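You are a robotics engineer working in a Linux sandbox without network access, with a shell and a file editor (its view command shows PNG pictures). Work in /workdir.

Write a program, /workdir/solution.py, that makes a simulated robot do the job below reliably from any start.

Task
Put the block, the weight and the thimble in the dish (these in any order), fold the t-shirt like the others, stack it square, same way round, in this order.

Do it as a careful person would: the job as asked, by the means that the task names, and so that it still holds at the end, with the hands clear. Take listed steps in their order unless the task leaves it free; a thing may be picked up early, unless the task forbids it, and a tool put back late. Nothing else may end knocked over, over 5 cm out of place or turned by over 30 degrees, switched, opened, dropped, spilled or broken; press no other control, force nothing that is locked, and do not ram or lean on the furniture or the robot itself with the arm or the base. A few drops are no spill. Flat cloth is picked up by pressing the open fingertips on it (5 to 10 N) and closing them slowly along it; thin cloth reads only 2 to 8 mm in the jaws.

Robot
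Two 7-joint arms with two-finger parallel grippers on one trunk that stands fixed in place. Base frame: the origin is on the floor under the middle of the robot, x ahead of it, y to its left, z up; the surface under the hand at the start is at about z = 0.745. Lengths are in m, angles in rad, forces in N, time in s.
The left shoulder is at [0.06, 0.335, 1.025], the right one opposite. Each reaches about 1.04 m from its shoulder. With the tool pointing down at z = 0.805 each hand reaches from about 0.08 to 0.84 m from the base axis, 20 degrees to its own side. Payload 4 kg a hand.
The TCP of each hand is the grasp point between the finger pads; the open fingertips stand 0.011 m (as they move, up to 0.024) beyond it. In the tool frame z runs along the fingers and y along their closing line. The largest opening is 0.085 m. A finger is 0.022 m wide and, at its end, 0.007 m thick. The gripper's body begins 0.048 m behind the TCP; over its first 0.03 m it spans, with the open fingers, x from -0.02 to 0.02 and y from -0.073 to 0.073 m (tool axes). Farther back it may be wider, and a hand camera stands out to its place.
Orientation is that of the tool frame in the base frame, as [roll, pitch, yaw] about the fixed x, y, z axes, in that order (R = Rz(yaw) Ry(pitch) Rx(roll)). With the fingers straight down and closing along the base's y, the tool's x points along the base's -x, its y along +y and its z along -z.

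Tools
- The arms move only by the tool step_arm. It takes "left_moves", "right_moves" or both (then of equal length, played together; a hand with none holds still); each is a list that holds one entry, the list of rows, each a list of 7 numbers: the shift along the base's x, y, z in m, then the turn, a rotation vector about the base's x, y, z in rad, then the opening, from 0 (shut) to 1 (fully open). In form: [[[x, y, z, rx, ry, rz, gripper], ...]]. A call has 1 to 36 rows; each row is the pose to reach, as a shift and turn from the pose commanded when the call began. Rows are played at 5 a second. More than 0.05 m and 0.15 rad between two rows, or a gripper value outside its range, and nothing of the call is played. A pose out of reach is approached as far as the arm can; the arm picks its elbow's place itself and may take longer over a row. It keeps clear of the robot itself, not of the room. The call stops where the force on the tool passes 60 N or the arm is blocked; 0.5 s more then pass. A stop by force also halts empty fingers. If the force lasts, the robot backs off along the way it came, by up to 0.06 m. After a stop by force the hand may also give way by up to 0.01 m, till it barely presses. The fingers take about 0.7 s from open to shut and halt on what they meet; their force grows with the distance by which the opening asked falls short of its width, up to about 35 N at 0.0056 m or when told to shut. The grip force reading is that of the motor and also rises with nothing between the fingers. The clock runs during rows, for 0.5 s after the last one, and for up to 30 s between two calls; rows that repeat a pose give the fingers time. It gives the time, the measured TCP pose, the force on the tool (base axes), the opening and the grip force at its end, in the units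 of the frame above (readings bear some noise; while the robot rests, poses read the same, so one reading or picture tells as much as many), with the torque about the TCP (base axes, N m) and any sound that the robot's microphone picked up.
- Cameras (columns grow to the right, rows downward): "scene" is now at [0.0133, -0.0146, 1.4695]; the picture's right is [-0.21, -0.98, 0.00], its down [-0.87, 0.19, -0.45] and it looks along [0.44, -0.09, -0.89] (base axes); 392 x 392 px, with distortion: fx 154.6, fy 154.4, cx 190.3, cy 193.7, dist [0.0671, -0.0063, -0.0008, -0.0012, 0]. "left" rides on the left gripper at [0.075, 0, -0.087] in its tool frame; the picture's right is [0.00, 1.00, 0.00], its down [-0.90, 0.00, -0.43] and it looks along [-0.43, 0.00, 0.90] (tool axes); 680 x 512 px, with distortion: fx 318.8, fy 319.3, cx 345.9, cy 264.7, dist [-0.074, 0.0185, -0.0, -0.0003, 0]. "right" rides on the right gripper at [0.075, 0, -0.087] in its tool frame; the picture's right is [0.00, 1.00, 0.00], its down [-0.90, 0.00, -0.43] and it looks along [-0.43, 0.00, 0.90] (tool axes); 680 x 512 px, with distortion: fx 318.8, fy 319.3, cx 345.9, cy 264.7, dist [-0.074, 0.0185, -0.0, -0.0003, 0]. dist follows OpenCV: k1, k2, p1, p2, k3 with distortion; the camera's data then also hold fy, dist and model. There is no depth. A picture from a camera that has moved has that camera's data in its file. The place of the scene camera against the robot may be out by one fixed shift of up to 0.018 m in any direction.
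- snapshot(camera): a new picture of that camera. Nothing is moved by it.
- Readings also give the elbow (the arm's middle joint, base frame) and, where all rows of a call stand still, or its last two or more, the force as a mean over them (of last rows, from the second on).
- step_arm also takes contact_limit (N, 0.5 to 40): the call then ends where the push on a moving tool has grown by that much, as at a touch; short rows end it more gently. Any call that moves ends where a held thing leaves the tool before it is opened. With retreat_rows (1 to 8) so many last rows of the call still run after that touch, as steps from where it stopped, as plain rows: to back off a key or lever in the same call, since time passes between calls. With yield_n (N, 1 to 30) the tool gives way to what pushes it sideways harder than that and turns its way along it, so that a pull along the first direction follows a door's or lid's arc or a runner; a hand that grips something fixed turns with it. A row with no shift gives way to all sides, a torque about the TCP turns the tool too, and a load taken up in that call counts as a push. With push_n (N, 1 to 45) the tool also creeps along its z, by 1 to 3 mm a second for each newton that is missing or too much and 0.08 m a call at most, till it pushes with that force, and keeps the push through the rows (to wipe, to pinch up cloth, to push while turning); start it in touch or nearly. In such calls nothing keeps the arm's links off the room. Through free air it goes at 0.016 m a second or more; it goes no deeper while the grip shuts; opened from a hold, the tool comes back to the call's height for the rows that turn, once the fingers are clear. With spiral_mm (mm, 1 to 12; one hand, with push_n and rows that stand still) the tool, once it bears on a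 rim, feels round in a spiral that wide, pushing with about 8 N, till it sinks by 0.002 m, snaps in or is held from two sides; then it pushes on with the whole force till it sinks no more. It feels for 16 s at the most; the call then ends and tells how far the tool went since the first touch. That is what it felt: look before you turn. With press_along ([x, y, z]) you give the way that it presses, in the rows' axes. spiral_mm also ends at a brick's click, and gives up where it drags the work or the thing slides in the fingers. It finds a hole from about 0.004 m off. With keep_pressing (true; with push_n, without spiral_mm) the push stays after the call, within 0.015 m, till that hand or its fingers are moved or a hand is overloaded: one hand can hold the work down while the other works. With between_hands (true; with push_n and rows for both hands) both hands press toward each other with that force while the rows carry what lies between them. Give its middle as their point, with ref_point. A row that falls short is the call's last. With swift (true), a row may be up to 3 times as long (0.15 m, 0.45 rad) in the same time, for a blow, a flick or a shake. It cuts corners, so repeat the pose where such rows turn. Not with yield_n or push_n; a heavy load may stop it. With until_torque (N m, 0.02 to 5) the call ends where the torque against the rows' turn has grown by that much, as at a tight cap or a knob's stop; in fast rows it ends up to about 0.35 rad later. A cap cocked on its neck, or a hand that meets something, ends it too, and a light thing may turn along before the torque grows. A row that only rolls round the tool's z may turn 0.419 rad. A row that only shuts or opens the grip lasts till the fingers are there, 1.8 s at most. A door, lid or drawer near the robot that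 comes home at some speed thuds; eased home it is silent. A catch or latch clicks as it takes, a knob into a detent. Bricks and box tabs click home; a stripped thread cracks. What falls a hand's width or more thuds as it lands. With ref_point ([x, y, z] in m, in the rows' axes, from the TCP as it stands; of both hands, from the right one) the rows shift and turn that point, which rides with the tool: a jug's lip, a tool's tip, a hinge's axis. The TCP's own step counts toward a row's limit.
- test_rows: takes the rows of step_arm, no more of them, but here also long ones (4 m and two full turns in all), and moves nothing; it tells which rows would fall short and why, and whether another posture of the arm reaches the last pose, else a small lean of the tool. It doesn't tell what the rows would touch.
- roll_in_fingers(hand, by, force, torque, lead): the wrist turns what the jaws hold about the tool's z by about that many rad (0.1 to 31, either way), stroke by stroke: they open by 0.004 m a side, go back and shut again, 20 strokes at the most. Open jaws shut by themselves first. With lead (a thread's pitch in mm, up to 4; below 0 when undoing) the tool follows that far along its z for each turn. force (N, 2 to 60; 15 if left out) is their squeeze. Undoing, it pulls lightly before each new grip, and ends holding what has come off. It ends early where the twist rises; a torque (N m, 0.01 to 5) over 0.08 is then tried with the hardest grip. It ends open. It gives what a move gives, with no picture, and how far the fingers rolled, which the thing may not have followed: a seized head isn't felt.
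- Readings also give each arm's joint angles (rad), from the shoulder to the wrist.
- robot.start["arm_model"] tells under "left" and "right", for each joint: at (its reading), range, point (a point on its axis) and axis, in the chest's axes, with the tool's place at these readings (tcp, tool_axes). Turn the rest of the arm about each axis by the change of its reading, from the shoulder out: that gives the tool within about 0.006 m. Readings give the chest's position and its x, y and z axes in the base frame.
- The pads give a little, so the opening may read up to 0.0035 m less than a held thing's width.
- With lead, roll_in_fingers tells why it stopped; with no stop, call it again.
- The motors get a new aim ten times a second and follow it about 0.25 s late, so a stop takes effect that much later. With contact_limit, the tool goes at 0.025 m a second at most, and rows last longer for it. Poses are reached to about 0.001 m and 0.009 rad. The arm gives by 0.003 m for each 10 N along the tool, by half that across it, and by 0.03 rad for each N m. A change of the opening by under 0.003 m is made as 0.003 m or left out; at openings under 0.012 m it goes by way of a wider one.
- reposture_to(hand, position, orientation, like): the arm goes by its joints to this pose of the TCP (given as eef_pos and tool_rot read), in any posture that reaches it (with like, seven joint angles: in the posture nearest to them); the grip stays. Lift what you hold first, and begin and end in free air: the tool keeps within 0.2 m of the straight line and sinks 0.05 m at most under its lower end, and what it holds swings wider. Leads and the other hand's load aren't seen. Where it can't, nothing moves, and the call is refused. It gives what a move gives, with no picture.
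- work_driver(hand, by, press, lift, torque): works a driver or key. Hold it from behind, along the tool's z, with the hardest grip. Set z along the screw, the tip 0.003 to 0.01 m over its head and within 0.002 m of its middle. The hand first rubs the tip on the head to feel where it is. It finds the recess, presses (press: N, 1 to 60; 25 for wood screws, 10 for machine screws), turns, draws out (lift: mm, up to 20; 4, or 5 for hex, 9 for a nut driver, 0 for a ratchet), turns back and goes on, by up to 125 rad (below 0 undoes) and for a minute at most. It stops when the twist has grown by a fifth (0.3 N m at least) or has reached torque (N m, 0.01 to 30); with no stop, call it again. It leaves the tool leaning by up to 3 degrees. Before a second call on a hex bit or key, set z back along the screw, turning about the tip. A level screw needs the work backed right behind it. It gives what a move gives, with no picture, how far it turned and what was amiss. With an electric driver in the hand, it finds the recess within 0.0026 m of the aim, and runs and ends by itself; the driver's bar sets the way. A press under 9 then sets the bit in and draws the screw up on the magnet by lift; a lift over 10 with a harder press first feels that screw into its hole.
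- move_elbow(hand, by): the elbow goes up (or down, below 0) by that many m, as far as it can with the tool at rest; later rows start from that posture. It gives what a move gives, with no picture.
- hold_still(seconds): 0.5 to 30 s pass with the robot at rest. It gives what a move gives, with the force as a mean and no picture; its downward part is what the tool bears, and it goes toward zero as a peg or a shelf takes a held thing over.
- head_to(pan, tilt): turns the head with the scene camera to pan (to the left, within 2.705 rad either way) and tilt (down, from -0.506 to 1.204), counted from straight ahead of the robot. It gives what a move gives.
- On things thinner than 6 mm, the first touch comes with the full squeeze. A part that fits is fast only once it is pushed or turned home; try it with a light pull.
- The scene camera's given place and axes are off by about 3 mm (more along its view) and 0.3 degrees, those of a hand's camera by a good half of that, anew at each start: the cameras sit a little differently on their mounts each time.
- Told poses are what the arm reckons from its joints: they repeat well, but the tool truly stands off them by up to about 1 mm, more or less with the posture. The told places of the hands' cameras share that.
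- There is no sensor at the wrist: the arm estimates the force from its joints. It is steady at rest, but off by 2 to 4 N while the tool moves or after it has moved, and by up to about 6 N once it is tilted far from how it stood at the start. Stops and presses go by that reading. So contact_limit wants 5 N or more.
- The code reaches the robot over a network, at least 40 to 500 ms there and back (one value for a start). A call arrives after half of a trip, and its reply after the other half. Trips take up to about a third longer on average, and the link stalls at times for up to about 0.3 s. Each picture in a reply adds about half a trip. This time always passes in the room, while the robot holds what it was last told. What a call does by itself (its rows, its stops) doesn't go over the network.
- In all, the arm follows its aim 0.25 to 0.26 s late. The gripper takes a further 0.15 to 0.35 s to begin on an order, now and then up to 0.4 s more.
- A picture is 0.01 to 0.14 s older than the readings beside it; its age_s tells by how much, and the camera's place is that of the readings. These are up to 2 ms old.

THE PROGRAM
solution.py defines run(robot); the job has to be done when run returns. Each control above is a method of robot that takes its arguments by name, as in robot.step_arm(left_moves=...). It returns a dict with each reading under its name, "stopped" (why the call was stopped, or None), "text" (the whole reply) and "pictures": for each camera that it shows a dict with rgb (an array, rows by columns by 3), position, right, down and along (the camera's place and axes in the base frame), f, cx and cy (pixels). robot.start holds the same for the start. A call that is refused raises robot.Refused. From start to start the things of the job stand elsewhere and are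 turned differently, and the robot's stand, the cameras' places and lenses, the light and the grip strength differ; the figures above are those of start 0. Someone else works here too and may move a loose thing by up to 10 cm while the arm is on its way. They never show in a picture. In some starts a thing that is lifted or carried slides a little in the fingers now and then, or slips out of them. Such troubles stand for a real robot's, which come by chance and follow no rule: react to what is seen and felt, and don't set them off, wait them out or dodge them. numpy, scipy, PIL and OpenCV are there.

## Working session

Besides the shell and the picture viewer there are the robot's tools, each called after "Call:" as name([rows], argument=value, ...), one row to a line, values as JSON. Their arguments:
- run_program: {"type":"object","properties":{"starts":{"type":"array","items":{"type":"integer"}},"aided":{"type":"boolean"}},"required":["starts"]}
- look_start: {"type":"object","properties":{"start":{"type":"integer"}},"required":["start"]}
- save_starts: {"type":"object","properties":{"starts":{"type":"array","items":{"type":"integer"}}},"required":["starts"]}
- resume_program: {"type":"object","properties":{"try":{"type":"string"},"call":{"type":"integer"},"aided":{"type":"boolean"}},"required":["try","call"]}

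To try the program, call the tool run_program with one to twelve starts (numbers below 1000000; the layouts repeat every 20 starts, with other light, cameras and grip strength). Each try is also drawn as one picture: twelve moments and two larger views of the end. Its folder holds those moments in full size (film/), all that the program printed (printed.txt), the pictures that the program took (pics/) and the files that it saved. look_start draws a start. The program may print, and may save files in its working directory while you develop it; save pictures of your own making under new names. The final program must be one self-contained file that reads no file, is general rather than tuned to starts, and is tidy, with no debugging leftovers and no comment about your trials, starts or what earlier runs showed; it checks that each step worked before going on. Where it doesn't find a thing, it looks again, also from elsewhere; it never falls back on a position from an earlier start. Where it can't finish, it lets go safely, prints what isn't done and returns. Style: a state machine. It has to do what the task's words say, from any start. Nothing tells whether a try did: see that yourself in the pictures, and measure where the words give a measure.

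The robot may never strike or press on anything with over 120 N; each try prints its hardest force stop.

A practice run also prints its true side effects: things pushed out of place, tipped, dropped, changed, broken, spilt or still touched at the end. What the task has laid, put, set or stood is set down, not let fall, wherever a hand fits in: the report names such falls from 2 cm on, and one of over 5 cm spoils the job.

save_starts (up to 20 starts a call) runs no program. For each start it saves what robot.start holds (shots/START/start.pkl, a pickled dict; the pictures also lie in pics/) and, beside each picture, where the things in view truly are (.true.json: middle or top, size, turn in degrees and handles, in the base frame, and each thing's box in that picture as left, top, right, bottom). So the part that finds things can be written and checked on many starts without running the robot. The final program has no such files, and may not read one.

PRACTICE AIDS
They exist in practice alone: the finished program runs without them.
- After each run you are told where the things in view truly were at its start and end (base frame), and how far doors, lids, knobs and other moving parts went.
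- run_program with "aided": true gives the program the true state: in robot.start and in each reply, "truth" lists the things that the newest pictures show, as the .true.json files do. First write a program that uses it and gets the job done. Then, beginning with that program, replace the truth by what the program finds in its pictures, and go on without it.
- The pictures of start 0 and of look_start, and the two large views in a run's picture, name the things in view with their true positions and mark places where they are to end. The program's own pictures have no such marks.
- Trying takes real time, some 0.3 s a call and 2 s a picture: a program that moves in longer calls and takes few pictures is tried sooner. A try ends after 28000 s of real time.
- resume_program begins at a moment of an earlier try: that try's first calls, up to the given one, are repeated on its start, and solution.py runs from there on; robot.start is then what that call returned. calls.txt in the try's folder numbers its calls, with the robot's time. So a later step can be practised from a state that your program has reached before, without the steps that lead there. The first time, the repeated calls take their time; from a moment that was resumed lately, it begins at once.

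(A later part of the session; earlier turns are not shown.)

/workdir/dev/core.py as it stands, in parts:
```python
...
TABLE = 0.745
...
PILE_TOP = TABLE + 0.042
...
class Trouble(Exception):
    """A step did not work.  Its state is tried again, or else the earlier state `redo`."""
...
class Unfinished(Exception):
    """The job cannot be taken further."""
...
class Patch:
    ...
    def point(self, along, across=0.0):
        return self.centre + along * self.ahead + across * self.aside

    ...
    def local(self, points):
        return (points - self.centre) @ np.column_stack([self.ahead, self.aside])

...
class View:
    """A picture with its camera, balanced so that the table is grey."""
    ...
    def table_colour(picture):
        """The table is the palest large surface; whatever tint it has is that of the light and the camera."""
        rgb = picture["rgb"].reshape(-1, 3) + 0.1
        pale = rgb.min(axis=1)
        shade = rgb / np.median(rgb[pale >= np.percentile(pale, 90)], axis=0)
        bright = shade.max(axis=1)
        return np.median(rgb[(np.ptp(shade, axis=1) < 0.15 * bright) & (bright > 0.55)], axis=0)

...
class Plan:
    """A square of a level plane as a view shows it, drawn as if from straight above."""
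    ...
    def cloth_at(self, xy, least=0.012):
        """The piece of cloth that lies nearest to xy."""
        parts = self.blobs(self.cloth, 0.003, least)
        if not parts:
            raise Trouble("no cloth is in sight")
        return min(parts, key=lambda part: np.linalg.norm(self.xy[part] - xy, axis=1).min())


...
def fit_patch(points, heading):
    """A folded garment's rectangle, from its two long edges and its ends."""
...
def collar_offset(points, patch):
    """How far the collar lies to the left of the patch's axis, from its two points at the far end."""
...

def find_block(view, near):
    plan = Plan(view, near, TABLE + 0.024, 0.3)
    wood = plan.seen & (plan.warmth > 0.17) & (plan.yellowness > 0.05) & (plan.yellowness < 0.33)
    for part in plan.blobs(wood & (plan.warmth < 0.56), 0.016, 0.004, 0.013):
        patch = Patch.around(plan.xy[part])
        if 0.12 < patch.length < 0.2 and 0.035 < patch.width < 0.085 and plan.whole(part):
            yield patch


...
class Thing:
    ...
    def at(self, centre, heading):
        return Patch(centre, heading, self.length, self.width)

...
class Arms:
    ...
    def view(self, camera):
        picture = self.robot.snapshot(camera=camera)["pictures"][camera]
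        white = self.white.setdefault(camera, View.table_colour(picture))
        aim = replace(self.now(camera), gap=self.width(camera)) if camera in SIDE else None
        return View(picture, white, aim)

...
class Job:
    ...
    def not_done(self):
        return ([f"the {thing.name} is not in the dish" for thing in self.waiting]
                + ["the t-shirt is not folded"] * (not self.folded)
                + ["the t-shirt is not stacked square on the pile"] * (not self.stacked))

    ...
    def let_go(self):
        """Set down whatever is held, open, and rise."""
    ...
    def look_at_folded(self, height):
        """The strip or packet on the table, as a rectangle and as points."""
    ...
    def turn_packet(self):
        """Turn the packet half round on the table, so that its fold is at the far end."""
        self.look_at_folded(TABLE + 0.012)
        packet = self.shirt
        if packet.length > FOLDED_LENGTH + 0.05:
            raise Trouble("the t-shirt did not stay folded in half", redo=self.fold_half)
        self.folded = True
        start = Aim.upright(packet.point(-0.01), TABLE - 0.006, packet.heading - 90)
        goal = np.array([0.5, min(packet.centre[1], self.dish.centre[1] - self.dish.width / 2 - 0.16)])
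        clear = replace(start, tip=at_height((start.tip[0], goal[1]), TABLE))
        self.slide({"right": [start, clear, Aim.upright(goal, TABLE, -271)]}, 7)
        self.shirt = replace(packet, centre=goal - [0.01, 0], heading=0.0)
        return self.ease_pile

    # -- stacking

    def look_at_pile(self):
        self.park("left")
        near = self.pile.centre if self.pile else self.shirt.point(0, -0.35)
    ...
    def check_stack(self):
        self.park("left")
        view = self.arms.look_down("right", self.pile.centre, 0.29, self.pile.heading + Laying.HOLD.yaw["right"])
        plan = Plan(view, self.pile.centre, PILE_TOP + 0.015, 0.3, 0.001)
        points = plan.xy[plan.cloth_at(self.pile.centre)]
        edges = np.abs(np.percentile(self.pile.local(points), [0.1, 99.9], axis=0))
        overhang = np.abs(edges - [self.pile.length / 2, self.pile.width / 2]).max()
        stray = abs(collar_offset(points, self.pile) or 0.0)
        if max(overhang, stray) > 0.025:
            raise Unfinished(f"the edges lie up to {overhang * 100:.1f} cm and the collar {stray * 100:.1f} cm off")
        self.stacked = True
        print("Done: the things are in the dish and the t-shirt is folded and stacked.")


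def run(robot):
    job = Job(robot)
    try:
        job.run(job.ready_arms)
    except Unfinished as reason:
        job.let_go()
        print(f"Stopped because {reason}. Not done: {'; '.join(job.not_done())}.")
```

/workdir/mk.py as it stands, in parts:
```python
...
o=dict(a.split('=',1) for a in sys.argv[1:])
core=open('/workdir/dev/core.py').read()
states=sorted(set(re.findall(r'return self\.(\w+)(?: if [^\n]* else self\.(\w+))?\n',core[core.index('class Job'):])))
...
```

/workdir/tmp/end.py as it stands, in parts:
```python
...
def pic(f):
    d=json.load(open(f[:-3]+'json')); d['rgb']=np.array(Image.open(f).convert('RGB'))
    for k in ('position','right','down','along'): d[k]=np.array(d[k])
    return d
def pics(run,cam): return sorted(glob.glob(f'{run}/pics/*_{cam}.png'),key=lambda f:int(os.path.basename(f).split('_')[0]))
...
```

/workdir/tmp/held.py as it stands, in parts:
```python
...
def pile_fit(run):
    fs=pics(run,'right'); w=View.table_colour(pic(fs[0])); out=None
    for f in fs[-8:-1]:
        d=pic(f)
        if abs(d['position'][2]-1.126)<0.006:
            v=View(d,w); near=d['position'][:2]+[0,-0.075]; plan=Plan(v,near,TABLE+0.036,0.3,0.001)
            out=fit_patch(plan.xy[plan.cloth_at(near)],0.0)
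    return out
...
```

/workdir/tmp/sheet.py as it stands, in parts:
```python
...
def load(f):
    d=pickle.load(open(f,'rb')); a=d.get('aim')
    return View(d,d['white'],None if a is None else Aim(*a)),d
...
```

View /workdir/tmp/b.png

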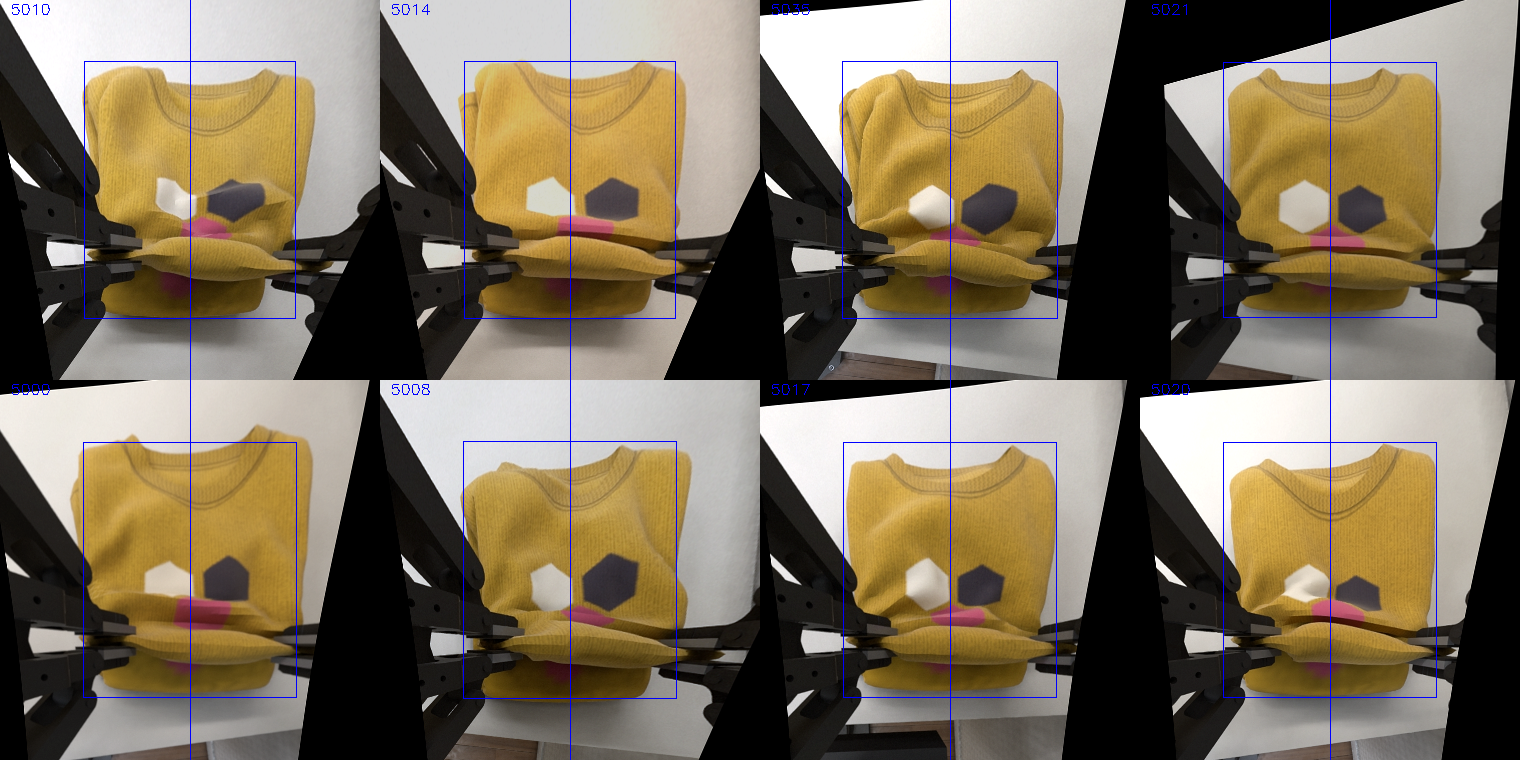

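View /workdir/tmp/a.png

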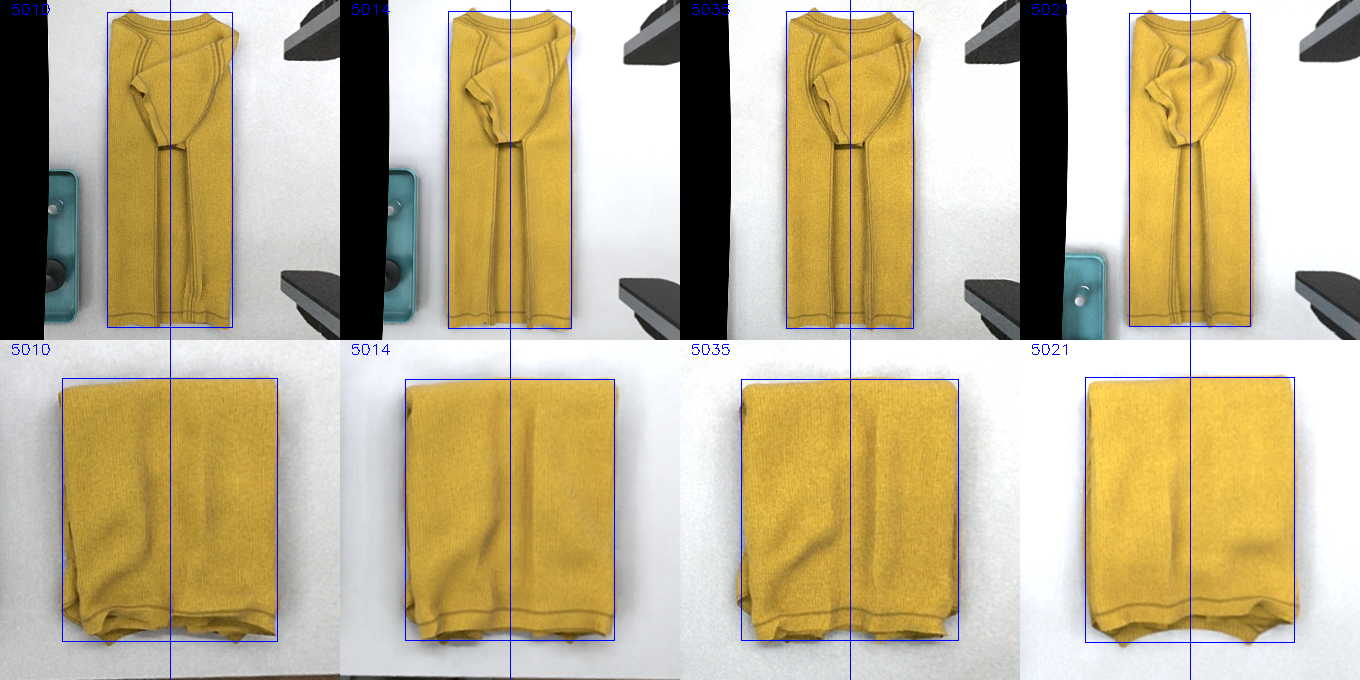

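```bash
cd /workdir; cat > tmp/held2.py <<'E'
import sys,json; sys.path.insert(0,'/workdir/tmp')
from held import *
import pickle
D=[]
for run in sorted(glob.glob('runs/036_*')+glob.glob('runs/038_*')+glob.glob('runs/039_*')+glob.glob('runs/040_*')+glob.glob('runs/047_*')):
  try:
    p=pile_fit(run); fs=pics(run,'left'); v=View(pic(fs[-1]),View.table_colour(pic(fs[0])))
    plan=Plan(v,p.point(0.08),PILE_TOP+0.02,0.17,0.001); a=plan.xy[plan.cloth_at(p.point(0.06),0.005)]
    fr=pics(run,'right'); v2=View(pic(fr[-1]),View.table_colour(pic(fr[0]))); plan=Plan(v2,p.centre,PILE_TOP+0.015,0.3,0.001)
    b=plan.xy[plan.cloth_at(p.centre)]
    D.append((run[5:],p,a,b))
  except Exception as e: print(run,type(e).__name__)
pickle.dump(D,open('tmp/held.pk','wb'))
E
python tmp/held2.py; cat > tmp/held3.py <<'E'
import sys,pickle; sys.path.insert(0,'/workdir/dev')
from core import *
D=pickle.load(open('tmp/held.pk','rb'))
def outline(points,patch):
    along, across = patch.local(points).T
    o = np.zeros((1, 301))
    np.maximum.at(o[0], np.clip(np.round(across * 1000).astype(int) + 150, 0, 300), along)
    return o
rows=[]
for n,p,a,b in D:
    o=outline(a,p); pk=cv2.morphologyEx(cv2.blur(o, (3, 1)), cv2.MORPH_TOPHAT, np.ones((1, 25)))[0]
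    two=collar_offset(a,p); end=collar_offset(b,p)
    edge=np.argmax(o[0]>0.06)
    i=edge+15+pk[edge+15:135].argmax()
    le=300-np.argmax(o[0,::-1]>0.06)
    ob=outline(b,p)[0]; eb=np.argmax(ob>0.06)-150; lb=150-np.argmax(ob[::-1]>0.06)
    print(n,'two',two,'right',i-150+52,round(pk[i]*1000,1),'edge',edge-150,le-150,'end',end,eb,lb)
    rows.append((np.nan if two is None else two*1000,i-150+52,edge-150,np.nan if end is None else end*1000,eb))
r=np.array(rows)
for k in range(3):
    d=r[:,3]-r[:,k]; print(k,np.nanmean(d).round(1),np.nanstd(d).round(1),np.nanmin(d),np.nanmax(d))
E
python tmp/held3.py
```

```text
runs/040_start3010 AttributeError
runs/040_start3014 AttributeError
036_start1001 two -0.006 right -7 4.7 edge -95 87 end -0.016 -95 87
036_start1002 two 0.001 right 1 7.3 edge -91 93 end -0.001 -92 100
036_start1003 two 0.011 right 10 6.8 edge -94 91 end 0.004 -105 91
036_start1005 two -0.004 right -4 7.5 edge -96 89 end -0.007 -98 92
036_start1006 two 0.004 right 5 5.7 edge -95 99 end 0.0 -94 100
036_start1007 two 0.005 right 8 8.2 edge -87 96 end 0.002 -96 98
036_start1008 two -0.002 right 1 4.9 edge -96 87 end -0.015 -103 85
036_start1010 two 0.016 right 21 6.9 edge -81 96 end 0.017 -91 98
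036_start1014 two 0.011 right 12 3.7 edge -95 97 end 0.0 -99 93
036_start1016 two -0.002 right 4 5.5 edge -93 93 end -0.012 -95 88
036_start1017 two 0.0 right -1 2.7 edge -90 90 end -0.005 -91 91
036_start1019 two 0.0 right 2 4.8 edge -92 87 end -0.007 -94 92
038_start2000 two 0.005 right 6 7.5 edge -95 84 end 0.004 -99 87
038_start2004 two -0.002 right 4 6.3 edge -96 89 end -0.007 -99 91
038_start2007 two -0.017 right -18 7.7 edge -100 86 end -0.026 -107 82
038_start2008 two -0.018 right -15 5.4 edge -110 82 end -0.031 -116 78
038_start2009 two 0.011 right 9 4.8 edge -93 97 end 0.006 -102 95
038_start2010 two 0.013 right 13 4.9 edge -96 91 end 0.005 -100 93
038_start2011 two -0.009 right -22 3.7 edge -89 87 end 0.001 -93 88
038_start2012 two 0.004 right 6 6.5 edge -95 87 end 0.0 -96 92
038_start2013 two 0.006 right 10 6.9 edge -98 90 end 0.002 -100 92
038_start2014 two -0.012 right -13 6.9 edge -108 95 end -0.022 -109 89
038_start2015 two 0.015 right 17 3.1 edge -82 89 end 0.007 -96 92
038_start2018 two 0.005 right 4 3.4 edge -90 91 end -0.003 -103 88
039_start1001 two -0.008 right -8 6.1 edge -102 91 end -0.008 -95 90
039_start1008 two -0.002 right 4 4.2 edge -93 86 end -0.01 -101 85
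039_start1010 two 0.0 right 5 6.5 edge -86 87 end 0.003 -94 93
039_start1014 two 0.017 right 16 3.7 edge -88 91 end 0.008 -103 88
039_start1016 two 0.011 right 4 3.3 edge -98 85 end -0.009 -102 83
039_start2007 two 0.0 right -8 4.4 edge -104 85 end -0.018 -104 82
039_start2008 two -0.008 right -5 4.6 edge -99 83 end -0.019 -99 81
039_start2014 two -0.005 right -1 4.8 edge -101 92 end -0.007 -99 91
039_start208 two 0.015 right 8 5.1 edge -93 88 end 0.005 -93 94
039_start47 two -0.006 right 0 3.7 edge -102 86 end -0.009 -100 89
039_start48 two -0.005 right -7 5.4 edge -105 88 end -0.007 -96 91
039_start8 two None right 3 4.8 edge -91 86 end -0.007 -91 87
040_start3000 two 0.011 right 14 6.6 edge -92 87 end 0.01 -100 90
040_start3001 two 0.007 right 7 3.7 edge -89 86 end 0.0 -93 92
040_start3002 two -0.008 right -9 6.3 edge -107 86 end -0.006 -98 90
040_start3003 two 0.004 right -3 2.4 edge -77 92 end 0.013 -94 90
040_start3005 two -0.001 right 1 6.0 edge -91 89 end -0.005 -92 90
040_start3006 two -0.006 right -5 5.8 edge -106 97 end -0.016 -106 94
040_start3007 two 0.002 right 3 3.3 edge -96 93 end -0.013 -105 93
040_start3008 two -0.005 right -6 8.5 edge -88 95 end -0.01 -98 97
040_start3012 two -0.004 right -6 9.2 edge -97 98 end -0.012 -104 97
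040_start3018 two -0.004 right -3 7.7 edge -94 90 end -0.009 -104 93
047_start5000 two -0.004 right -6 5.0 edge -103 99 end -0.004 -97 102
047_start5008 two 0.006 right 8 4.4 edge -101 91 end -0.001 -98 90
047_start5010 two -0.007 right -13 4.9 edge -104 90 end -0.022 -108 91
047_start5014 two None right -9 5.8 edge -96 93 end -0.013 -99 94
047_start5017 two 0.0 right 0 8.0 edge -89 86 end -0.008 -92 90
047_start5020 two 0.004 right 6 4.8 edge -89 84 end -0.001 -98 86
047_start5021 two 0.006 right 7 5.2 edge -93 85 end 0.008 -93 95
047_start5029 two 0.003 right 5 6.8 edge -90 88 end 0.002 -97 89
047_start5035 two -0.007 right -7 7.6 edge -95 93 end -0.015 -107 93
047_start5038 two 0.005 right 6 3.9 edge -91 94 end 0.001 -96 101
047_start5047 two -0.002 right -3 6.3 edge -102 96 end -0.006 -103 96
047_start5087 two -0.006 right -6 8.3 edge -93 88 end -0.01 -99 91
0 -5.7 5.6 -20.0 10.0
1 -5.9 6.6 -16.0 23.0
2 89.7 7.1 74.0 102.0
```

```bash
cd /workdir; cat > tmp/rag.py <<'E'
import sys,json; sys.path.insert(0,'/workdir/tmp')
from held import *
def rag(points,patch):
    along, across = patch.local(points).T
    strips=[along[np.abs(across-m)<0.002] for m in np.linspace(-0.42,0.42,36)*patch.width]
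    ends=np.array([(s.min(),s.max()) for s in strips])
    x=np.arange(len(ends)); 
    res=ends-np.vander(x,2)@np.polyfit(x,ends,1)
    return res.std(axis=0)*1000
R=[]
for run in sorted(glob.glob('runs/036_*')+glob.glob('runs/038_*')+glob.glob('runs/039_*')+glob.glob('runs/040_*')+glob.glob('runs/047_*')):
    fs=pics(run,'right'); w=View.table_colour(pic(fs[0]))
    c=[f for f in fs[-14:] if abs(pic(f)['position'][2]-1.096)<0.006]
    if len(c)<2: continue
    o=[]
    for f in c[-2:]:
        d=pic(f); v=View(d,w); near=d['position'][:2]+[0,-0.075]; plan=Plan(v,near,TABLE+0.012,0.4); pts=plan.xy[plan.cloth_at(near)]; p=fit_patch(pts,0.0)
        o+=[*rag(pts,p),p.heading,p.length*1000,p.width*1000]
    R.append(o); print(run[5:],np.round(o,1))
E
python tmp/rag.py
```

```text
036_start1001 [  0.8   2.6   2.6 215.4 171.5   3.    0.8   1.2 216.  171.3]
036_start1002 [  0.4   4.8   2.  218.6 178.6   4.5   1.   -0.5 218.6 177.6]
036_start1003 [  0.5   1.9   2.7 216.4 175.1   3.1   1.2   2.7 218.2 172.6]
036_start1005 [8.000e-01 2.900e+00 2.700e+00 2.144e+02 1.799e+02 2.600e+00 8.000e-01
 2.000e-01 2.158e+02 1.762e+02]
036_start1006 [  0.7   4.4 -13.5 217.7 183.8   4.8   0.8   0.5 217.8 183.8]
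036_start1007 [  0.7   3.7   2.6 215.7 170.    4.2   0.6  -1.2 216.9 170.2]
036_start1008 [  1.    4.3 -12.2 218.6 172.8   4.4   0.9   2.4 218.2 171.5]
036_start1010 [  0.8   2.8   2.8 216.7 172.4   2.6   0.6   0.8 214.5 175.7]
036_start1014 [  0.4   2.7 -13.4 216.5 172.1   3.9   0.6   0.5 216.7 170.4]
036_start1016 [  0.5   4.4   0.3 217.6 170.7   4.6   0.7   1.  218.1 169.2]
036_start1017 [  0.8   4.2   1.4 220.2 169.1   4.1   0.8  -0.3 219.7 169.1]
036_start1019 [  0.7   3.9   1.7 219.3 179.7   3.6   0.4  -1.3 217.2 177.1]
038_start2000 [5.000e-01 2.200e+00 2.000e-01 2.164e+02 1.739e+02 2.000e+00 1.000e+00
 9.000e-01 2.163e+02 1.728e+02]
038_start2004 [  0.5   4.1   1.3 217.3 174.5   4.1   0.8  -0.4 218.5 173.2]
038_start2007 [  0.4   3.6  -0.4 215.1 174.8   3.7   0.7   2.8 215.8 174.3]
038_start2008 [  0.6   4.4   2.1 220.7 179.9   4.6   0.7  -0.5 219.4 175.9]
038_start2009 [  0.7   3.2   0.4 214.9 171.6   3.8   0.8   2.6 213.8 172.9]
038_start2010 [  0.5   2.1   2.2 215.5 173.9   2.6   0.5   0.7 217.8 173.8]
038_start2011 [  0.8   4.8  -3.9 216.9 174.1   4.3   0.6   0.8 218.1 169.3]
038_start2012 [  0.4   4.1   0.5 216.7 171.5   3.8   1.    0.8 217.3 174.2]
038_start2013 [ 8.000e-01  4.500e+00  1.200e+00  2.184e+02  1.735e+02  4.300e+00
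  9.000e-01 -2.000e-01  2.181e+02  1.718e+02]
038_start2014 [  1.1   3.4  -0.4 217.2 172.    3.8   0.8   0.9 213.9 167.2]
038_start2015 [  0.9   4.5  -1.3 220.1 173.4   4.6   1.1   1.5 221.7 171.8]
038_start2018 [  1.2   4.1  -0.8 214.4 173.6   3.9   0.8   0.9 216.2 177.5]
039_start1001 [  1.6   3.4   2.1 218.1 173.6   3.7   1.7   0.8 216.9 174.5]
039_start1008 [  0.9   4.5   2.2 221.1 172.    4.5   0.9   0.8 220.7 170. ]
039_start1010 [  1.    4.1   5.5 219.1 172.6   4.3   1.   -1.7 217.8 172.7]
039_start1014 [  0.6   2.   -0.4 214.7 173.1   2.4   0.8   2.  216.2 176.6]
039_start1016 [  0.7   4.5   0.7 215.7 172.9   4.6   0.7   2.2 214.2 171.8]
039_start2007 [  0.7   2.4   2.2 214.3 174.7   3.1   0.6   2.6 211.9 172.7]
039_start2008 [  1.    4.7   1.8 221.  177.5   4.7   0.7   0.5 219.8 176.1]
039_start2014 [  0.9   3.9   0.9 214.  171.1   4.    0.5  -0.7 218.1 171. ]
039_start208 [  0.5   4.5   1.4 219.4 176.4   4.3   0.5  -0.4 219.2 173.9]
039_start47 [  0.8   4.5   0.5 218.4 168.8   4.3   0.9   1.7 217.2 169.6]
039_start48 [  0.6   2.9   3.7 216.5 177.9   2.9   1.    0.6 216.6 176. ]
039_start8 [  0.5   3.3  -0.6 216.1 168.7   3.3   0.6   0.7 217.6 165.6]
040_start3000 [  1.    3.7   2.3 218.3 173.6   3.8   0.9  -0.  216.  178.5]
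040_start3001 [  0.5   4.3  -3.8 214.3 167.2   4.3   0.5   1.9 216.4 168.1]
040_start3002 [  0.5   4.2   4.  222.4 179.7   4.2   0.4  -0.  217.5 178.4]
040_start3003 [  1.2   4.3   2.9 223.1 169.7   4.3   0.9   1.  221.2 166.1]
040_start3005 [  0.5   4.4   0.8 219.  169.6   4.5   0.7   3.2 219.7 168.2]
040_start3006 [ 3.000e-01  4.100e+00 -1.520e+01  2.158e+02  1.764e+02  4.300e+00
  6.000e-01 -1.000e-01  2.162e+02  1.767e+02]
040_start3007 [  0.7   4.7   2.6 220.1 176.4   4.8   0.5  -0.3 218.  176.8]
040_start3008 [  0.5   1.8   1.1 215.4 175.1   2.4   0.6   0.7 217.3 173.9]
040_start3012 [  0.6   4.7   1.  219.4 184.1   4.7   0.8   2.2 220.5 175.2]
040_start3018 [  0.4   2.3   1.9 215.9 174.    2.6   1.1   0.  214.5 172.5]
047_start5000 [  0.8   3.9   3.3 219.  180.2   4.3   0.6  -0.7 217.4 179.7]
047_start5008 [  0.5   4.4   1.  220.1 173.9   4.6   0.6  -0.7 220.7 177.6]
047_start5010 [  0.8   3.6   2.2 216.7 177.3   4.    1.3  -1.5 216.  176.3]
047_start5014 [  1.1   2.5   2.3 216.3 176.5   2.8   1.3   1.  215.2 171.9]
047_start5017 [  0.5   3.9   2.5 217.  171.9   4.1   0.5   0.4 221.2 172.4]
047_start5020 [  0.6   3.6   2.  215.9 173.2   3.8   0.7   0.7 217.3 171.6]
047_start5021 [  0.6   4.5   1.5 218.9 171.    4.3   0.8   1.3 219.  172.4]
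047_start5029 [  0.7   4.1  -0.6 216.9 173.3   4.4   1.    1.3 219.3 174.1]
047_start5035 [  0.8   4.1   0.7 217.  184.5   3.    1.3  -1.2 215.7 178.4]
047_start5038 [  0.9   3.6   3.  216.6 177.8   3.8   0.9   0.8 216.9 179.6]
047_start5047 [  0.8   1.9   2.1 215.1 174.5   2.3   0.9   1.6 214.6 179.3]
047_start5087 [  0.7   2.1   3.7 217.4 179.2   3.    0.9  -0.8 219.3 182.8]
```

```bash
cd /workdir; python - <<'E'
p='dev/core.py'; s=open(p).read()
def rep(a,b):
    global s
    assert s.count(a)==1,(a,s.count(a))
    s=s.replace(a,b)
rep('''def find_block(view, near):
''','''def raggedness(points, patch):
    """How far the outline departs from a straight line, at the patch's near end and at its far end."""
    along, across = patch.local(points).T
    middles = np.linspace(-0.42, 0.42, 36) * patch.width
    strips = [along[np.abs(across - middle) < 0.002] for middle in middles]
    ends = np.array([(strip.min(), strip.max()) if len(strip) else (0, 0) for strip in strips])
    return (ends - np.vander(middles, 2) @ np.polyfit(middles, ends, 1)).std(axis=0)


def find_block(view, near):
''')
rep('''        self.shirt = replace(packet, centre=goal - [0.01, 0], heading=0.0)
        return self.ease_pile
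''','''        self.shirt = replace(packet, centre=goal - [0.01, 0], heading=0.0)
        points = self.look_at_folded(TABLE + 0.012)
        near, far = raggedness(points, self.shirt)
        if far > 1.5 * near:             # the fold is straight, the hem and the collar are not
            raise Trouble("the packet did not turn with the hand")
        return self.ease_pile
''')
rep('''        stray = abs(collar_offset(points, self.pile) or 0.0)
        if max(overhang, stray) > 0.025:
            raise Unfinished(f"the edges lie up to {overhang * 100:.1f} cm and the collar {stray * 100:.1f} cm off")
''','''        stray = collar_offset(points, self.pile)
        if stray is None:
            raise Unfinished("the collar does not show at the pile's far end")
        if max(overhang, abs(stray)) > 0.025:
            raise Unfinished(f"the edges lie up to {overhang:.3f} m and the collar {abs(stray):.3f} m off the pile's")
''')
rep('''        white = self.white.setdefault(camera, View.table_colour(picture))
''','')
rep("return View(picture, white, aim)","return View(picture, self.white[camera], aim)")
rep('''    except Unfinished as reason:
        job.let_go()
        print(f"Stopped because {reason}. Not done: {'; '.join(job.not_done())}.")''','''    except Exception as reason:          # Unfinished, or anything unforeseen
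        job.let_go()
        print(f"Stopped: {reason}. Not done: {'; '.join(job.not_done())}.")''')
open(p,'w').write(s)
E
cp dev/core.py solution.py; cp dev/core.py dev/core_048.py; python -m pyflakes solution.py 2>&1 | head; awk 'length>120' solution.py | wc -l; python -c "import solution"
```

```text
python3.13: No module named pyflakes
0
```

Call:
run_program(starts=[7010,7014,7007,7008,7001,7003,7002,7004,7011,7013,7016,7019])

```text
start 7010: the program ran to its end; ended at 276 s after 136 calls; force stops 0; side effects: none; picture: runs/048_start7010/film.png
truly, at the start (base frame, m): block middle [0.477, -0.167, 0.766], turned -87.0 degrees; dish top [0.497, 0.123, 0.749], turned -90.0 degrees; weight middle [0.607, -0.257, 0.765], turned 90.0 degrees; thimble middle [0.587, -0.077, 0.761], turned 90.0 degrees; yellow t-shirt middle [0.618, -0.167, 0.747], its own corners (two of the hem, then the upper outer ends) [[0.387, -0.333, 0.747], [0.387, 0.0, 0.747], [0.733, 0.086, 0.748], [0.733, -0.419, 0.748]], the middle of its top edge [0.821, -0.167, 0.747], 100% lying open; dish middle [0.497, 0.123, 0.755], turned -90.0 degrees; folded yellow t-shirt middle [0.595, -0.56, 0.776], turned -108.0 degrees; folded yellow t-shirt middle [0.604, -0.558, 0.755], turned -111.0 degrees
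truly, at the end (base frame, m): block middle [0.493, 0.144, 0.766], turned 178.0 degrees; dish top [0.497, 0.123, 0.749], turned -90.0 degrees; weight middle [0.459, 0.098, 0.767], turned 92.0 degrees; yellow t-shirt middle [0.595, -0.53, 0.8], its own corners (two of the hem, then the upper outer ends) [[0.699, -0.501, 0.794], [0.697, -0.585, 0.794], [0.639, -0.488, 0.801], [0.631, -0.54, 0.791]], the middle of its top edge [0.706, -0.538, 0.792], 26% lying open; folded yellow t-shirt middle [0.597, -0.529, 0.776], turned -89.0 degrees; folded yellow t-shirt middle [0.607, -0.527, 0.755], turned -93.0 degrees; dish middle [0.497, 0.123, 0.755], turned -90.0 degrees
Done: the things are in the dish and the t-shirt is folded and stacked.

start 7014: the program ran to its end; ended at 284 s after 133 calls; force stops 0; side effects: none; picture: runs/048_start7014/film.png
truly, at the start (base frame, m): block middle [0.477, -0.167, 0.766], turned -87.0 degrees; dish top [0.497, 0.123, 0.749], turned -90.0 degrees; weight middle [0.61, -0.254, 0.765], turned 89.0 degrees; thimble middle [0.587, -0.077, 0.761], turned 90.0 degrees; yellow t-shirt middle [0.618, -0.167, 0.747], its own corners (two of the hem, then the upper outer ends) [[0.387, -0.333, 0.747], [0.387, 0.0, 0.747], [0.733, 0.086, 0.748], [0.733, -0.419, 0.748]], the middle of its top edge [0.821, -0.167, 0.747], 100% lying open; dish middle [0.497, 0.123, 0.755], turned -90.0 degrees; folded yellow t-shirt middle [0.581, -0.546, 0.776], turned -94.0 degrees; folded yellow t-shirt middle [0.591, -0.547, 0.755], turned -97.0 degrees
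truly, at the end (base frame, m): block middle [0.491, 0.144, 0.766], turned 180.0 degrees; dish top [0.497, 0.123, 0.749], turned -90.0 degrees; weight middle [0.456, 0.099, 0.767], turned 89.0 degrees; thimble middle [0.543, 0.092, 0.761], turned 90.0 degrees; yellow t-shirt middle [0.57, -0.537, 0.799], its own corners (two of the hem, then the upper outer ends) [[0.669, -0.511, 0.795], [0.684, -0.589, 0.796], [0.618, -0.485, 0.801], [0.598, -0.587, 0.798]], the middle of its top edge [0.683, -0.533, 0.791], 26% lying open; folded yellow t-shirt middle [0.58, -0.54, 0.776], turned -91.0 degrees; folded yellow t-shirt middle [0.591, -0.54, 0.755], turned -94.0 degrees; dish middle [0.497, 0.123, 0.755], turned -90.0 degrees
Done: the things are in the dish and the t-shirt is folded and stacked.

start 7007: the program ran to its end; ended at 278 s after 128 calls; force stops 0; side effects: none; picture: runs/048_start7007/film.png
truly, at the start (base frame, m): block middle [0.377, -0.167, 0.766], turned -87.0 degrees; dish top [0.397, 0.123, 0.749], turned -90.0 degrees; weight middle [0.51, -0.258, 0.765], turned 89.0 degrees; thimble middle [0.487, -0.077, 0.761], turned 90.0 degrees; yellow t-shirt middle [0.518, -0.167, 0.747], its own corners (two of the hem, then the upper outer ends) [[0.287, -0.333, 0.747], [0.287, 0.0, 0.747], [0.633, 0.086, 0.748], [0.633, -0.419, 0.748]], the middle of its top edge [0.721, -0.167, 0.747], 100% lying open; dish middle [0.397, 0.123, 0.755], turned -90.0 degrees; folded yellow t-shirt middle [0.502, -0.568, 0.776], turned -102.0 degrees; folded yellow t-shirt middle [0.511, -0.569, 0.755], turned -105.0 degrees
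truly, at the end (base frame, m): block middle [0.389, 0.143, 0.766], turned 179.0 degrees; dish top [0.397, 0.123, 0.749], turned -90.0 degrees; weight middle [0.355, 0.099, 0.767], turned 89.0 degrees; thimble middle [0.44, 0.091, 0.761], turned 90.0 degrees; yellow t-shirt middle [0.482, -0.561, 0.801], its own corners (two of the hem, then the upper outer ends) [[0.585, -0.545, 0.795], [0.576, -0.612, 0.792], [0.536, -0.518, 0.8], [0.507, -0.6, 0.801]], the middle of its top edge [0.594, -0.577, 0.789], 26% lying open; folded yellow t-shirt middle [0.501, -0.568, 0.776], turned -102.0 degrees; folded yellow t-shirt middle [0.511, -0.569, 0.755], turned -105.0 degrees; dish middle [0.397, 0.123, 0.755], turned -90.0 degrees
Done: the things are in the dish and the t-shirt is folded and stacked.

start 7008: the program ran to its end; ended at 259 s after 128 calls; force stops 0; side effects: none; picture: runs/048_start7008/film.png
truly, at the start (base frame, m): block middle [0.427, -0.217, 0.766], turned -87.0 degrees; dish top [0.447, 0.073, 0.749], turned -90.0 degrees; weight middle [0.55, -0.308, 0.765], turned 91.0 degrees; thimble middle [0.537, -0.127, 0.761], turned 90.0 degrees; yellow t-shirt middle [0.568, -0.217, 0.747], its own corners (two of the hem, then the upper outer ends) [[0.337, -0.383, 0.747], [0.337, -0.05, 0.747], [0.683, 0.036, 0.748], [0.683, -0.469, 0.748]], the middle of its top edge [0.771, -0.217, 0.747], 100% lying open; dish middle [0.447, 0.073, 0.755], turned -90.0 degrees; folded yellow t-shirt middle [0.458, -0.605, 0.776], turned -84.0 degrees; folded yellow t-shirt middle [0.47, -0.596, 0.755], turned -86.0 degrees
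truly, at the end (base frame, m): block middle [0.443, 0.093, 0.766], turned 179.0 degrees; dish top [0.447, 0.073, 0.749], turned -90.0 degrees; weight middle [0.406, 0.049, 0.767], turned 92.0 degrees; thimble middle [0.499, 0.04, 0.761], turned 89.0 degrees; yellow t-shirt middle [0.452, -0.605, 0.799], its own corners (two of the hem, then the upper outer ends) [[0.55, -0.565, 0.794], [0.561, -0.646, 0.793], [0.496, -0.549, 0.801], [0.491, -0.622, 0.793]], the middle of its top edge [0.565, -0.594, 0.789], 26% lying open; folded yellow t-shirt middle [0.458, -0.605, 0.776], turned -84.0 degrees; folded yellow t-shirt middle [0.47, -0.596, 0.755], turned -86.0 degrees; dish middle [0.447, 0.073, 0.755], turned -90.0 degrees
Done: the things are in the dish and the t-shirt is folded and stacked.

start 7001: the program ran to its end; ended at 293 s after 128 calls; force stops 0; side effects: none; picture: runs/048_start7001/film.png
truly, at the start (base frame, m): block middle [0.327, -0.217, 0.766], turned -87.0 degrees; dish top [0.347, 0.073, 0.749], turned -90.0 degrees; weight middle [0.457, -0.307, 0.765], turned 90.0 degrees; thimble middle [0.437, -0.127, 0.761], turned 90.0 degrees; yellow t-shirt middle [0.468, -0.217, 0.747], its own corners (two of the hem, then the upper outer ends) [[0.237, -0.383, 0.747], [0.237, -0.05, 0.747], [0.583, 0.036, 0.748], [0.583, -0.469, 0.748]], the middle of its top edge [0.671, -0.217, 0.747], 100% lying open; dish middle [0.347, 0.073, 0.755], turned -90.0 degrees; folded yellow t-shirt middle [0.392, -0.597, 0.776], turned -80.0 degrees; folded yellow t-shirt middle [0.403, -0.585, 0.755], turned -83.0 degrees
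truly, at the end (base frame, m): block middle [0.341, 0.093, 0.766], turned 180.0 degrees; dish top [0.347, 0.073, 0.749], turned -90.0 degrees; weight middle [0.306, 0.048, 0.767], turned 89.0 degrees; thimble middle [0.396, 0.042, 0.761], turned 90.0 degrees; yellow t-shirt middle [0.386, -0.596, 0.801], its own corners (two of the hem, then the upper outer ends) [[0.484, -0.555, 0.8], [0.501, -0.627, 0.793], [0.426, -0.54, 0.81], [0.414, -0.641, 0.796]], the middle of its top edge [0.496, -0.574, 0.794], 26% lying open; folded yellow t-shirt middle [0.392, -0.597, 0.776], turned -80.0 degrees; folded yellow t-shirt middle [0.403, -0.585, 0.755], turned -83.0 degrees; dish middle [0.347, 0.073, 0.755], turned -90.0 degrees
Done: the things are in the dish and the t-shirt is folded and stacked.

start 7003: the program ran to its end; ended at 286 s after 126 calls; force stops 0; side effects: none; picture: runs/048_start7003/film.png
truly, at the start (base frame, m): block middle [0.327, -0.117, 0.766], turned -87.0 degrees; dish top [0.347, 0.173, 0.749], turned -90.0 degrees; weight middle [0.449, -0.206, 0.765], turned 87.0 degrees; thimble middle [0.437, -0.027, 0.761], turned 90.0 degrees; yellow t-shirt middle [0.468, -0.117, 0.747], its own corners (two of the hem, then the upper outer ends) [[0.237, -0.283, 0.747], [0.237, 0.05, 0.747], [0.583, 0.136, 0.748], [0.583, -0.369, 0.748]], the middle of its top edge [0.671, -0.117, 0.747], 100% lying open; folded yellow t-shirt middle [0.428, -0.522, 0.776], turned -64.0 degrees; folded yellow t-shirt middle [0.435, -0.517, 0.755], turned -66.0 degrees; dish middle [0.347, 0.173, 0.755], turned -90.0 degrees
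truly, at the end (base frame, m): block middle [0.341, 0.195, 0.766], turned -180.0 degrees; dish top [0.347, 0.173, 0.749], turned -90.0 degrees; weight middle [0.307, 0.143, 0.767], turned 87.0 degrees; thimble middle [0.397, 0.14, 0.761], turned 90.0 degrees; yellow t-shirt middle [0.42, -0.525, 0.799], its own corners (two of the hem, then the upper outer ends) [[0.496, -0.452, 0.795], [0.535, -0.52, 0.791], [0.431, -0.454, 0.805], [0.466, -0.53, 0.794]], the middle of its top edge [0.521, -0.471, 0.788], 27% lying open; folded yellow t-shirt middle [0.428, -0.522, 0.776], turned -64.0 degrees; folded yellow t-shirt middle [0.435, -0.517, 0.755], turned -66.0 degrees; dish middle [0.347, 0.173, 0.755], turned -90.0 degrees
Done: the things are in the dish and the t-shirt is folded and stacked.

start 7002: the program ran to its end; ended at 262 s after 125 calls; force stops 0; side effects: none; picture: runs/048_start7002/film.png
truly, at the start (base frame, m): block middle [0.327, -0.067, 0.766], turned -87.0 degrees; dish top [0.347, 0.223, 0.749], turned -90.0 degrees; weight middle [0.457, -0.157, 0.765], turned 90.0 degrees; thimble middle [0.438, 0.024, 0.761], turned 101.0 degrees; yellow t-shirt middle [0.468, -0.067, 0.747], its own corners (two of the hem, then the upper outer ends) [[0.237, -0.233, 0.747], [0.236, 0.1, 0.747], [0.583, 0.186, 0.748], [0.583, -0.319, 0.748]], the middle of its top edge [0.671, -0.067, 0.747], 100% lying open; dish middle [0.347, 0.223, 0.755], turned -90.0 degrees; folded yellow t-shirt middle [0.361, -0.462, 0.776], turned -93.0 degrees; folded yellow t-shirt middle [0.371, -0.461, 0.755], turned -95.0 degrees
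truly, at the end (base frame, m): block middle [0.339, 0.246, 0.766], turned 180.0 degrees; dish top [0.347, 0.223, 0.749], turned -90.0 degrees; weight middle [0.307, 0.194, 0.767], turned 90.0 degrees; yellow t-shirt middle [0.356, -0.459, 0.8], its own corners (two of the hem, then the upper outer ends) [[0.45, -0.424, 0.791], [0.456, -0.497, 0.795], [0.414, -0.413, 0.808], [0.396, -0.512, 0.797]], the middle of its top edge [0.472, -0.461, 0.788], 28% lying open; folded yellow t-shirt middle [0.361, -0.462, 0.776], turned -93.0 degrees; folded yellow t-shirt middle [0.371, -0.461, 0.755], turned -95.0 degrees; dish middle [0.347, 0.223, 0.755], turned -90.0 degrees
Done: the things are in the dish and the t-shirt is folded and stacked.

start 7004: the program ran to its end; ended at 232 s after 120 calls; force stops 0; side effects: none; picture: runs/048_start7004/film.png
truly, at the start (base frame, m): block middle [0.477, -0.067, 0.766], turned -87.0 degrees; dish top [0.497, 0.223, 0.749], turned -90.0 degrees; weight middle [0.602, -0.154, 0.765], turned 89.0 degrees; thimble middle [0.586, 0.025, 0.761], turned 91.0 degrees; yellow t-shirt middle [0.618, -0.067, 0.747], its own corners (two of the hem, then the upper outer ends) [[0.387, -0.233, 0.747], [0.386, 0.1, 0.747], [0.733, 0.186, 0.748], [0.733, -0.319, 0.748]], the middle of its top edge [0.821, -0.067, 0.747], 100% lying open; dish middle [0.497, 0.223, 0.755], turned -90.0 degrees; folded yellow t-shirt middle [0.504, -0.412, 0.776], turned -81.0 degrees; folded yellow t-shirt middle [0.516, -0.4, 0.755], turned -84.0 degrees
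truly, at the end (base frame, m): block middle [0.501, 0.247, 0.766], turned 0.0 degrees; dish top [0.497, 0.223, 0.749], turned -90.0 degrees; weight middle [0.457, 0.198, 0.767], turned 89.0 degrees; thimble middle [0.547, 0.192, 0.761], turned 92.0 degrees; yellow t-shirt middle [0.501, -0.412, 0.8], its own corners (two of the hem, then the upper outer ends) [[0.59, -0.372, 0.796], [0.603, -0.449, 0.793], [0.542, -0.35, 0.805], [0.551, -0.461, 0.796]], the middle of its top edge [0.616, -0.395, 0.787], 27% lying open; folded yellow t-shirt middle [0.504, -0.412, 0.776], turned -81.0 degrees; folded yellow t-shirt middle [0.516, -0.4, 0.755], turned -84.0 degrees; dish middle [0.497, 0.223, 0.755], turned -90.0 degrees
Done: the things are in the dish and the t-shirt is folded and stacked.

start 7011: the program ran to its end; ended at 234 s after 125 calls; force stops 0; side effects: none; picture: runs/048_start7011/film.png
truly, at the start (base frame, m): block middle [0.377, -0.067, 0.766], turned -87.0 degrees; dish top [0.397, 0.223, 0.749], turned -90.0 degrees; weight middle [0.507, -0.157, 0.765], turned 90.0 degrees; thimble middle [0.487, 0.023, 0.761], turned 90.0 degrees; yellow t-shirt middle [0.518, -0.067, 0.747], its own corners (two of the hem, then the upper outer ends) [[0.287, -0.233, 0.747], [0.286, 0.1, 0.747], [0.633, 0.186, 0.748], [0.633, -0.319, 0.748]], the middle of its top edge [0.721, -0.067, 0.747], 100% lying open; dish middle [0.397, 0.223, 0.755], turned -90.0 degrees; folded yellow t-shirt middle [0.466, -0.462, 0.776], turned -92.0 degrees; folded yellow t-shirt middle [0.476, -0.461, 0.755], turned -94.0 degrees
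truly, at the end (base frame, m): block middle [0.403, 0.243, 0.766], turned 0.0 degrees; dish top [0.397, 0.223, 0.749], turned -90.0 degrees; weight middle [0.361, 0.192, 0.767], turned 90.0 degrees; thimble middle [0.445, 0.19, 0.761], turned 90.0 degrees; yellow t-shirt middle [0.457, -0.46, 0.801], its own corners (two of the hem, then the upper outer ends) [[0.552, -0.425, 0.794], [0.559, -0.493, 0.797], [0.496, -0.399, 0.811], [0.501, -0.514, 0.796]], the middle of its top edge [0.571, -0.464, 0.788], 26% lying open; folded yellow t-shirt middle [0.466, -0.462, 0.776], turned -92.0 degrees; folded yellow t-shirt middle [0.476, -0.461, 0.755], turned -94.0 degrees; dish middle [0.397, 0.223, 0.755], turned -90.0 degrees
Done: the things are in the dish and the t-shirt is folded and stacked.

start 7013: the program ran to its end; ended at 265 s after 130 calls; force stops 0; side effects: none; picture: runs/048_start7013/film.png
truly, at the start (base frame, m): block middle [0.377, -0.067, 0.766], turned -87.0 degrees; dish top [0.397, 0.223, 0.749], turned -90.0 degrees; weight middle [0.507, -0.157, 0.765], turned 90.0 degrees; thimble middle [0.487, 0.023, 0.761], turned 90.0 degrees; yellow t-shirt middle [0.518, -0.067, 0.747], its own corners (two of the hem, then the upper outer ends) [[0.287, -0.234, 0.747], [0.287, 0.099, 0.747], [0.633, 0.185, 0.748], [0.633, -0.319, 0.748]], the middle of its top edge [0.721, -0.067, 0.747], 100% lying open; dish middle [0.397, 0.223, 0.755], turned -90.0 degrees; folded yellow t-shirt middle [0.401, -0.447, 0.776], turned -89.0 degrees; folded yellow t-shirt middle [0.411, -0.444, 0.755], turned -92.0 degrees
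truly, at the end (base frame, m): block middle [0.402, 0.247, 0.766], turned 0.0 degrees; dish top [0.397, 0.223, 0.749], turned -90.0 degrees; weight middle [0.358, 0.193, 0.767], turned 90.0 degrees; yellow t-shirt middle [0.39, -0.448, 0.801], its own corners (two of the hem, then the upper outer ends) [[0.489, -0.402, 0.795], [0.491, -0.497, 0.795], [0.447, -0.404, 0.811], [0.427, -0.478, 0.792]], the middle of its top edge [0.503, -0.452, 0.788], 26% lying open; folded yellow t-shirt middle [0.401, -0.447, 0.776], turned -89.0 degrees; folded yellow t-shirt middle [0.411, -0.444, 0.755], turned -92.0 degrees; dish middle [0.397, 0.223, 0.755], turned -90.0 degrees
Done: the things are in the dish and the t-shirt is folded and stacked.

start 7016: the program ran to its end; ended at 261 s after 127 calls; force stops 0; side effects: none; picture: runs/048_start7016/film.png
truly, at the start (base frame, m): block middle [0.477, -0.117, 0.766], turned -87.0 degrees; dish top [0.497, 0.173, 0.749], turned -90.0 degrees; weight middle [0.607, -0.207, 0.765], turned 90.0 degrees; thimble middle [0.587, -0.027, 0.761], turned 90.0 degrees; yellow t-shirt middle [0.618, -0.117, 0.747], its own corners (two of the hem, then the upper outer ends) [[0.387, -0.283, 0.747], [0.387, 0.05, 0.747], [0.733, 0.136, 0.748], [0.733, -0.369, 0.748]], the middle of its top edge [0.821, -0.117, 0.747], 100% lying open; dish middle [0.497, 0.173, 0.755], turned -90.0 degrees; folded yellow t-shirt middle [0.586, -0.51, 0.776], turned -92.0 degrees; folded yellow t-shirt middle [0.596, -0.509, 0.755], turned -95.0 degrees
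truly, at the end (base frame, m): block middle [0.492, 0.194, 0.766], turned -180.0 degrees; dish top [0.497, 0.173, 0.749], turned -90.0 degrees; weight middle [0.456, 0.148, 0.767], turned 90.0 degrees; yellow t-shirt middle [0.584, -0.511, 0.8], its own corners (two of the hem, then the upper outer ends) [[0.682, -0.469, 0.797], [0.682, -0.559, 0.792], [0.636, -0.464, 0.8], [0.621, -0.56, 0.796]], the middle of its top edge [0.7, -0.523, 0.786], 28% lying open; folded yellow t-shirt middle [0.586, -0.51, 0.776], turned -92.0 degrees; folded yellow t-shirt middle [0.596, -0.509, 0.755], turned -95.0 degrees; dish middle [0.497, 0.173, 0.755], turned -90.0 degrees
Done: the things are in the dish and the t-shirt is folded and stacked.

start 7019: the program ran to its end; ended at 268 s after 125 calls; force stops 0; side effects: none; picture: runs/048_start7019/film.png
truly, at the start (base frame, m): block middle [0.371, -0.015, 0.766], turned -90.0 degrees; dish top [0.397, 0.273, 0.749], turned -90.0 degrees; weight middle [0.507, -0.107, 0.765], turned 90.0 degrees; thimble middle [0.487, 0.073, 0.761], turned 90.0 degrees; yellow t-shirt middle [0.518, -0.017, 0.747], its own corners (two of the hem, then the upper outer ends) [[0.287, -0.183, 0.747], [0.286, 0.15, 0.747], [0.633, 0.236, 0.748], [0.633, -0.269, 0.748]], the middle of its top edge [0.721, -0.017, 0.747], 100% lying open; dish middle [0.397, 0.273, 0.755], turned -90.0 degrees; folded yellow t-shirt middle [0.533, -0.417, 0.776], turned -72.0 degrees; folded yellow t-shirt middle [0.542, -0.407, 0.755], turned -75.0 degrees
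truly, at the end (base frame, m): block middle [0.403, 0.294, 0.766], turned 0.0 degrees; dish top [0.397, 0.273, 0.749], turned -90.0 degrees; weight middle [0.358, 0.243, 0.767], turned 90.0 degrees; thimble middle [0.444, 0.241, 0.761], turned 90.0 degrees; yellow t-shirt middle [0.525, -0.419, 0.799], its own corners (two of the hem, then the upper outer ends) [[0.612, -0.343, 0.794], [0.636, -0.425, 0.792], [0.53, -0.365, 0.801], [0.571, -0.431, 0.794]], the middle of its top edge [0.631, -0.378, 0.789], 27% lying open; folded yellow t-shirt middle [0.533, -0.417, 0.776], turned -72.0 degrees; folded yellow t-shirt middle [0.542, -0.407, 0.755], turned -75.0 degrees; dish middle [0.397, 0.273, 0.755], turned -90.0 degrees
Done: the things are in the dish and the t-shirt is folded and stacked.
```

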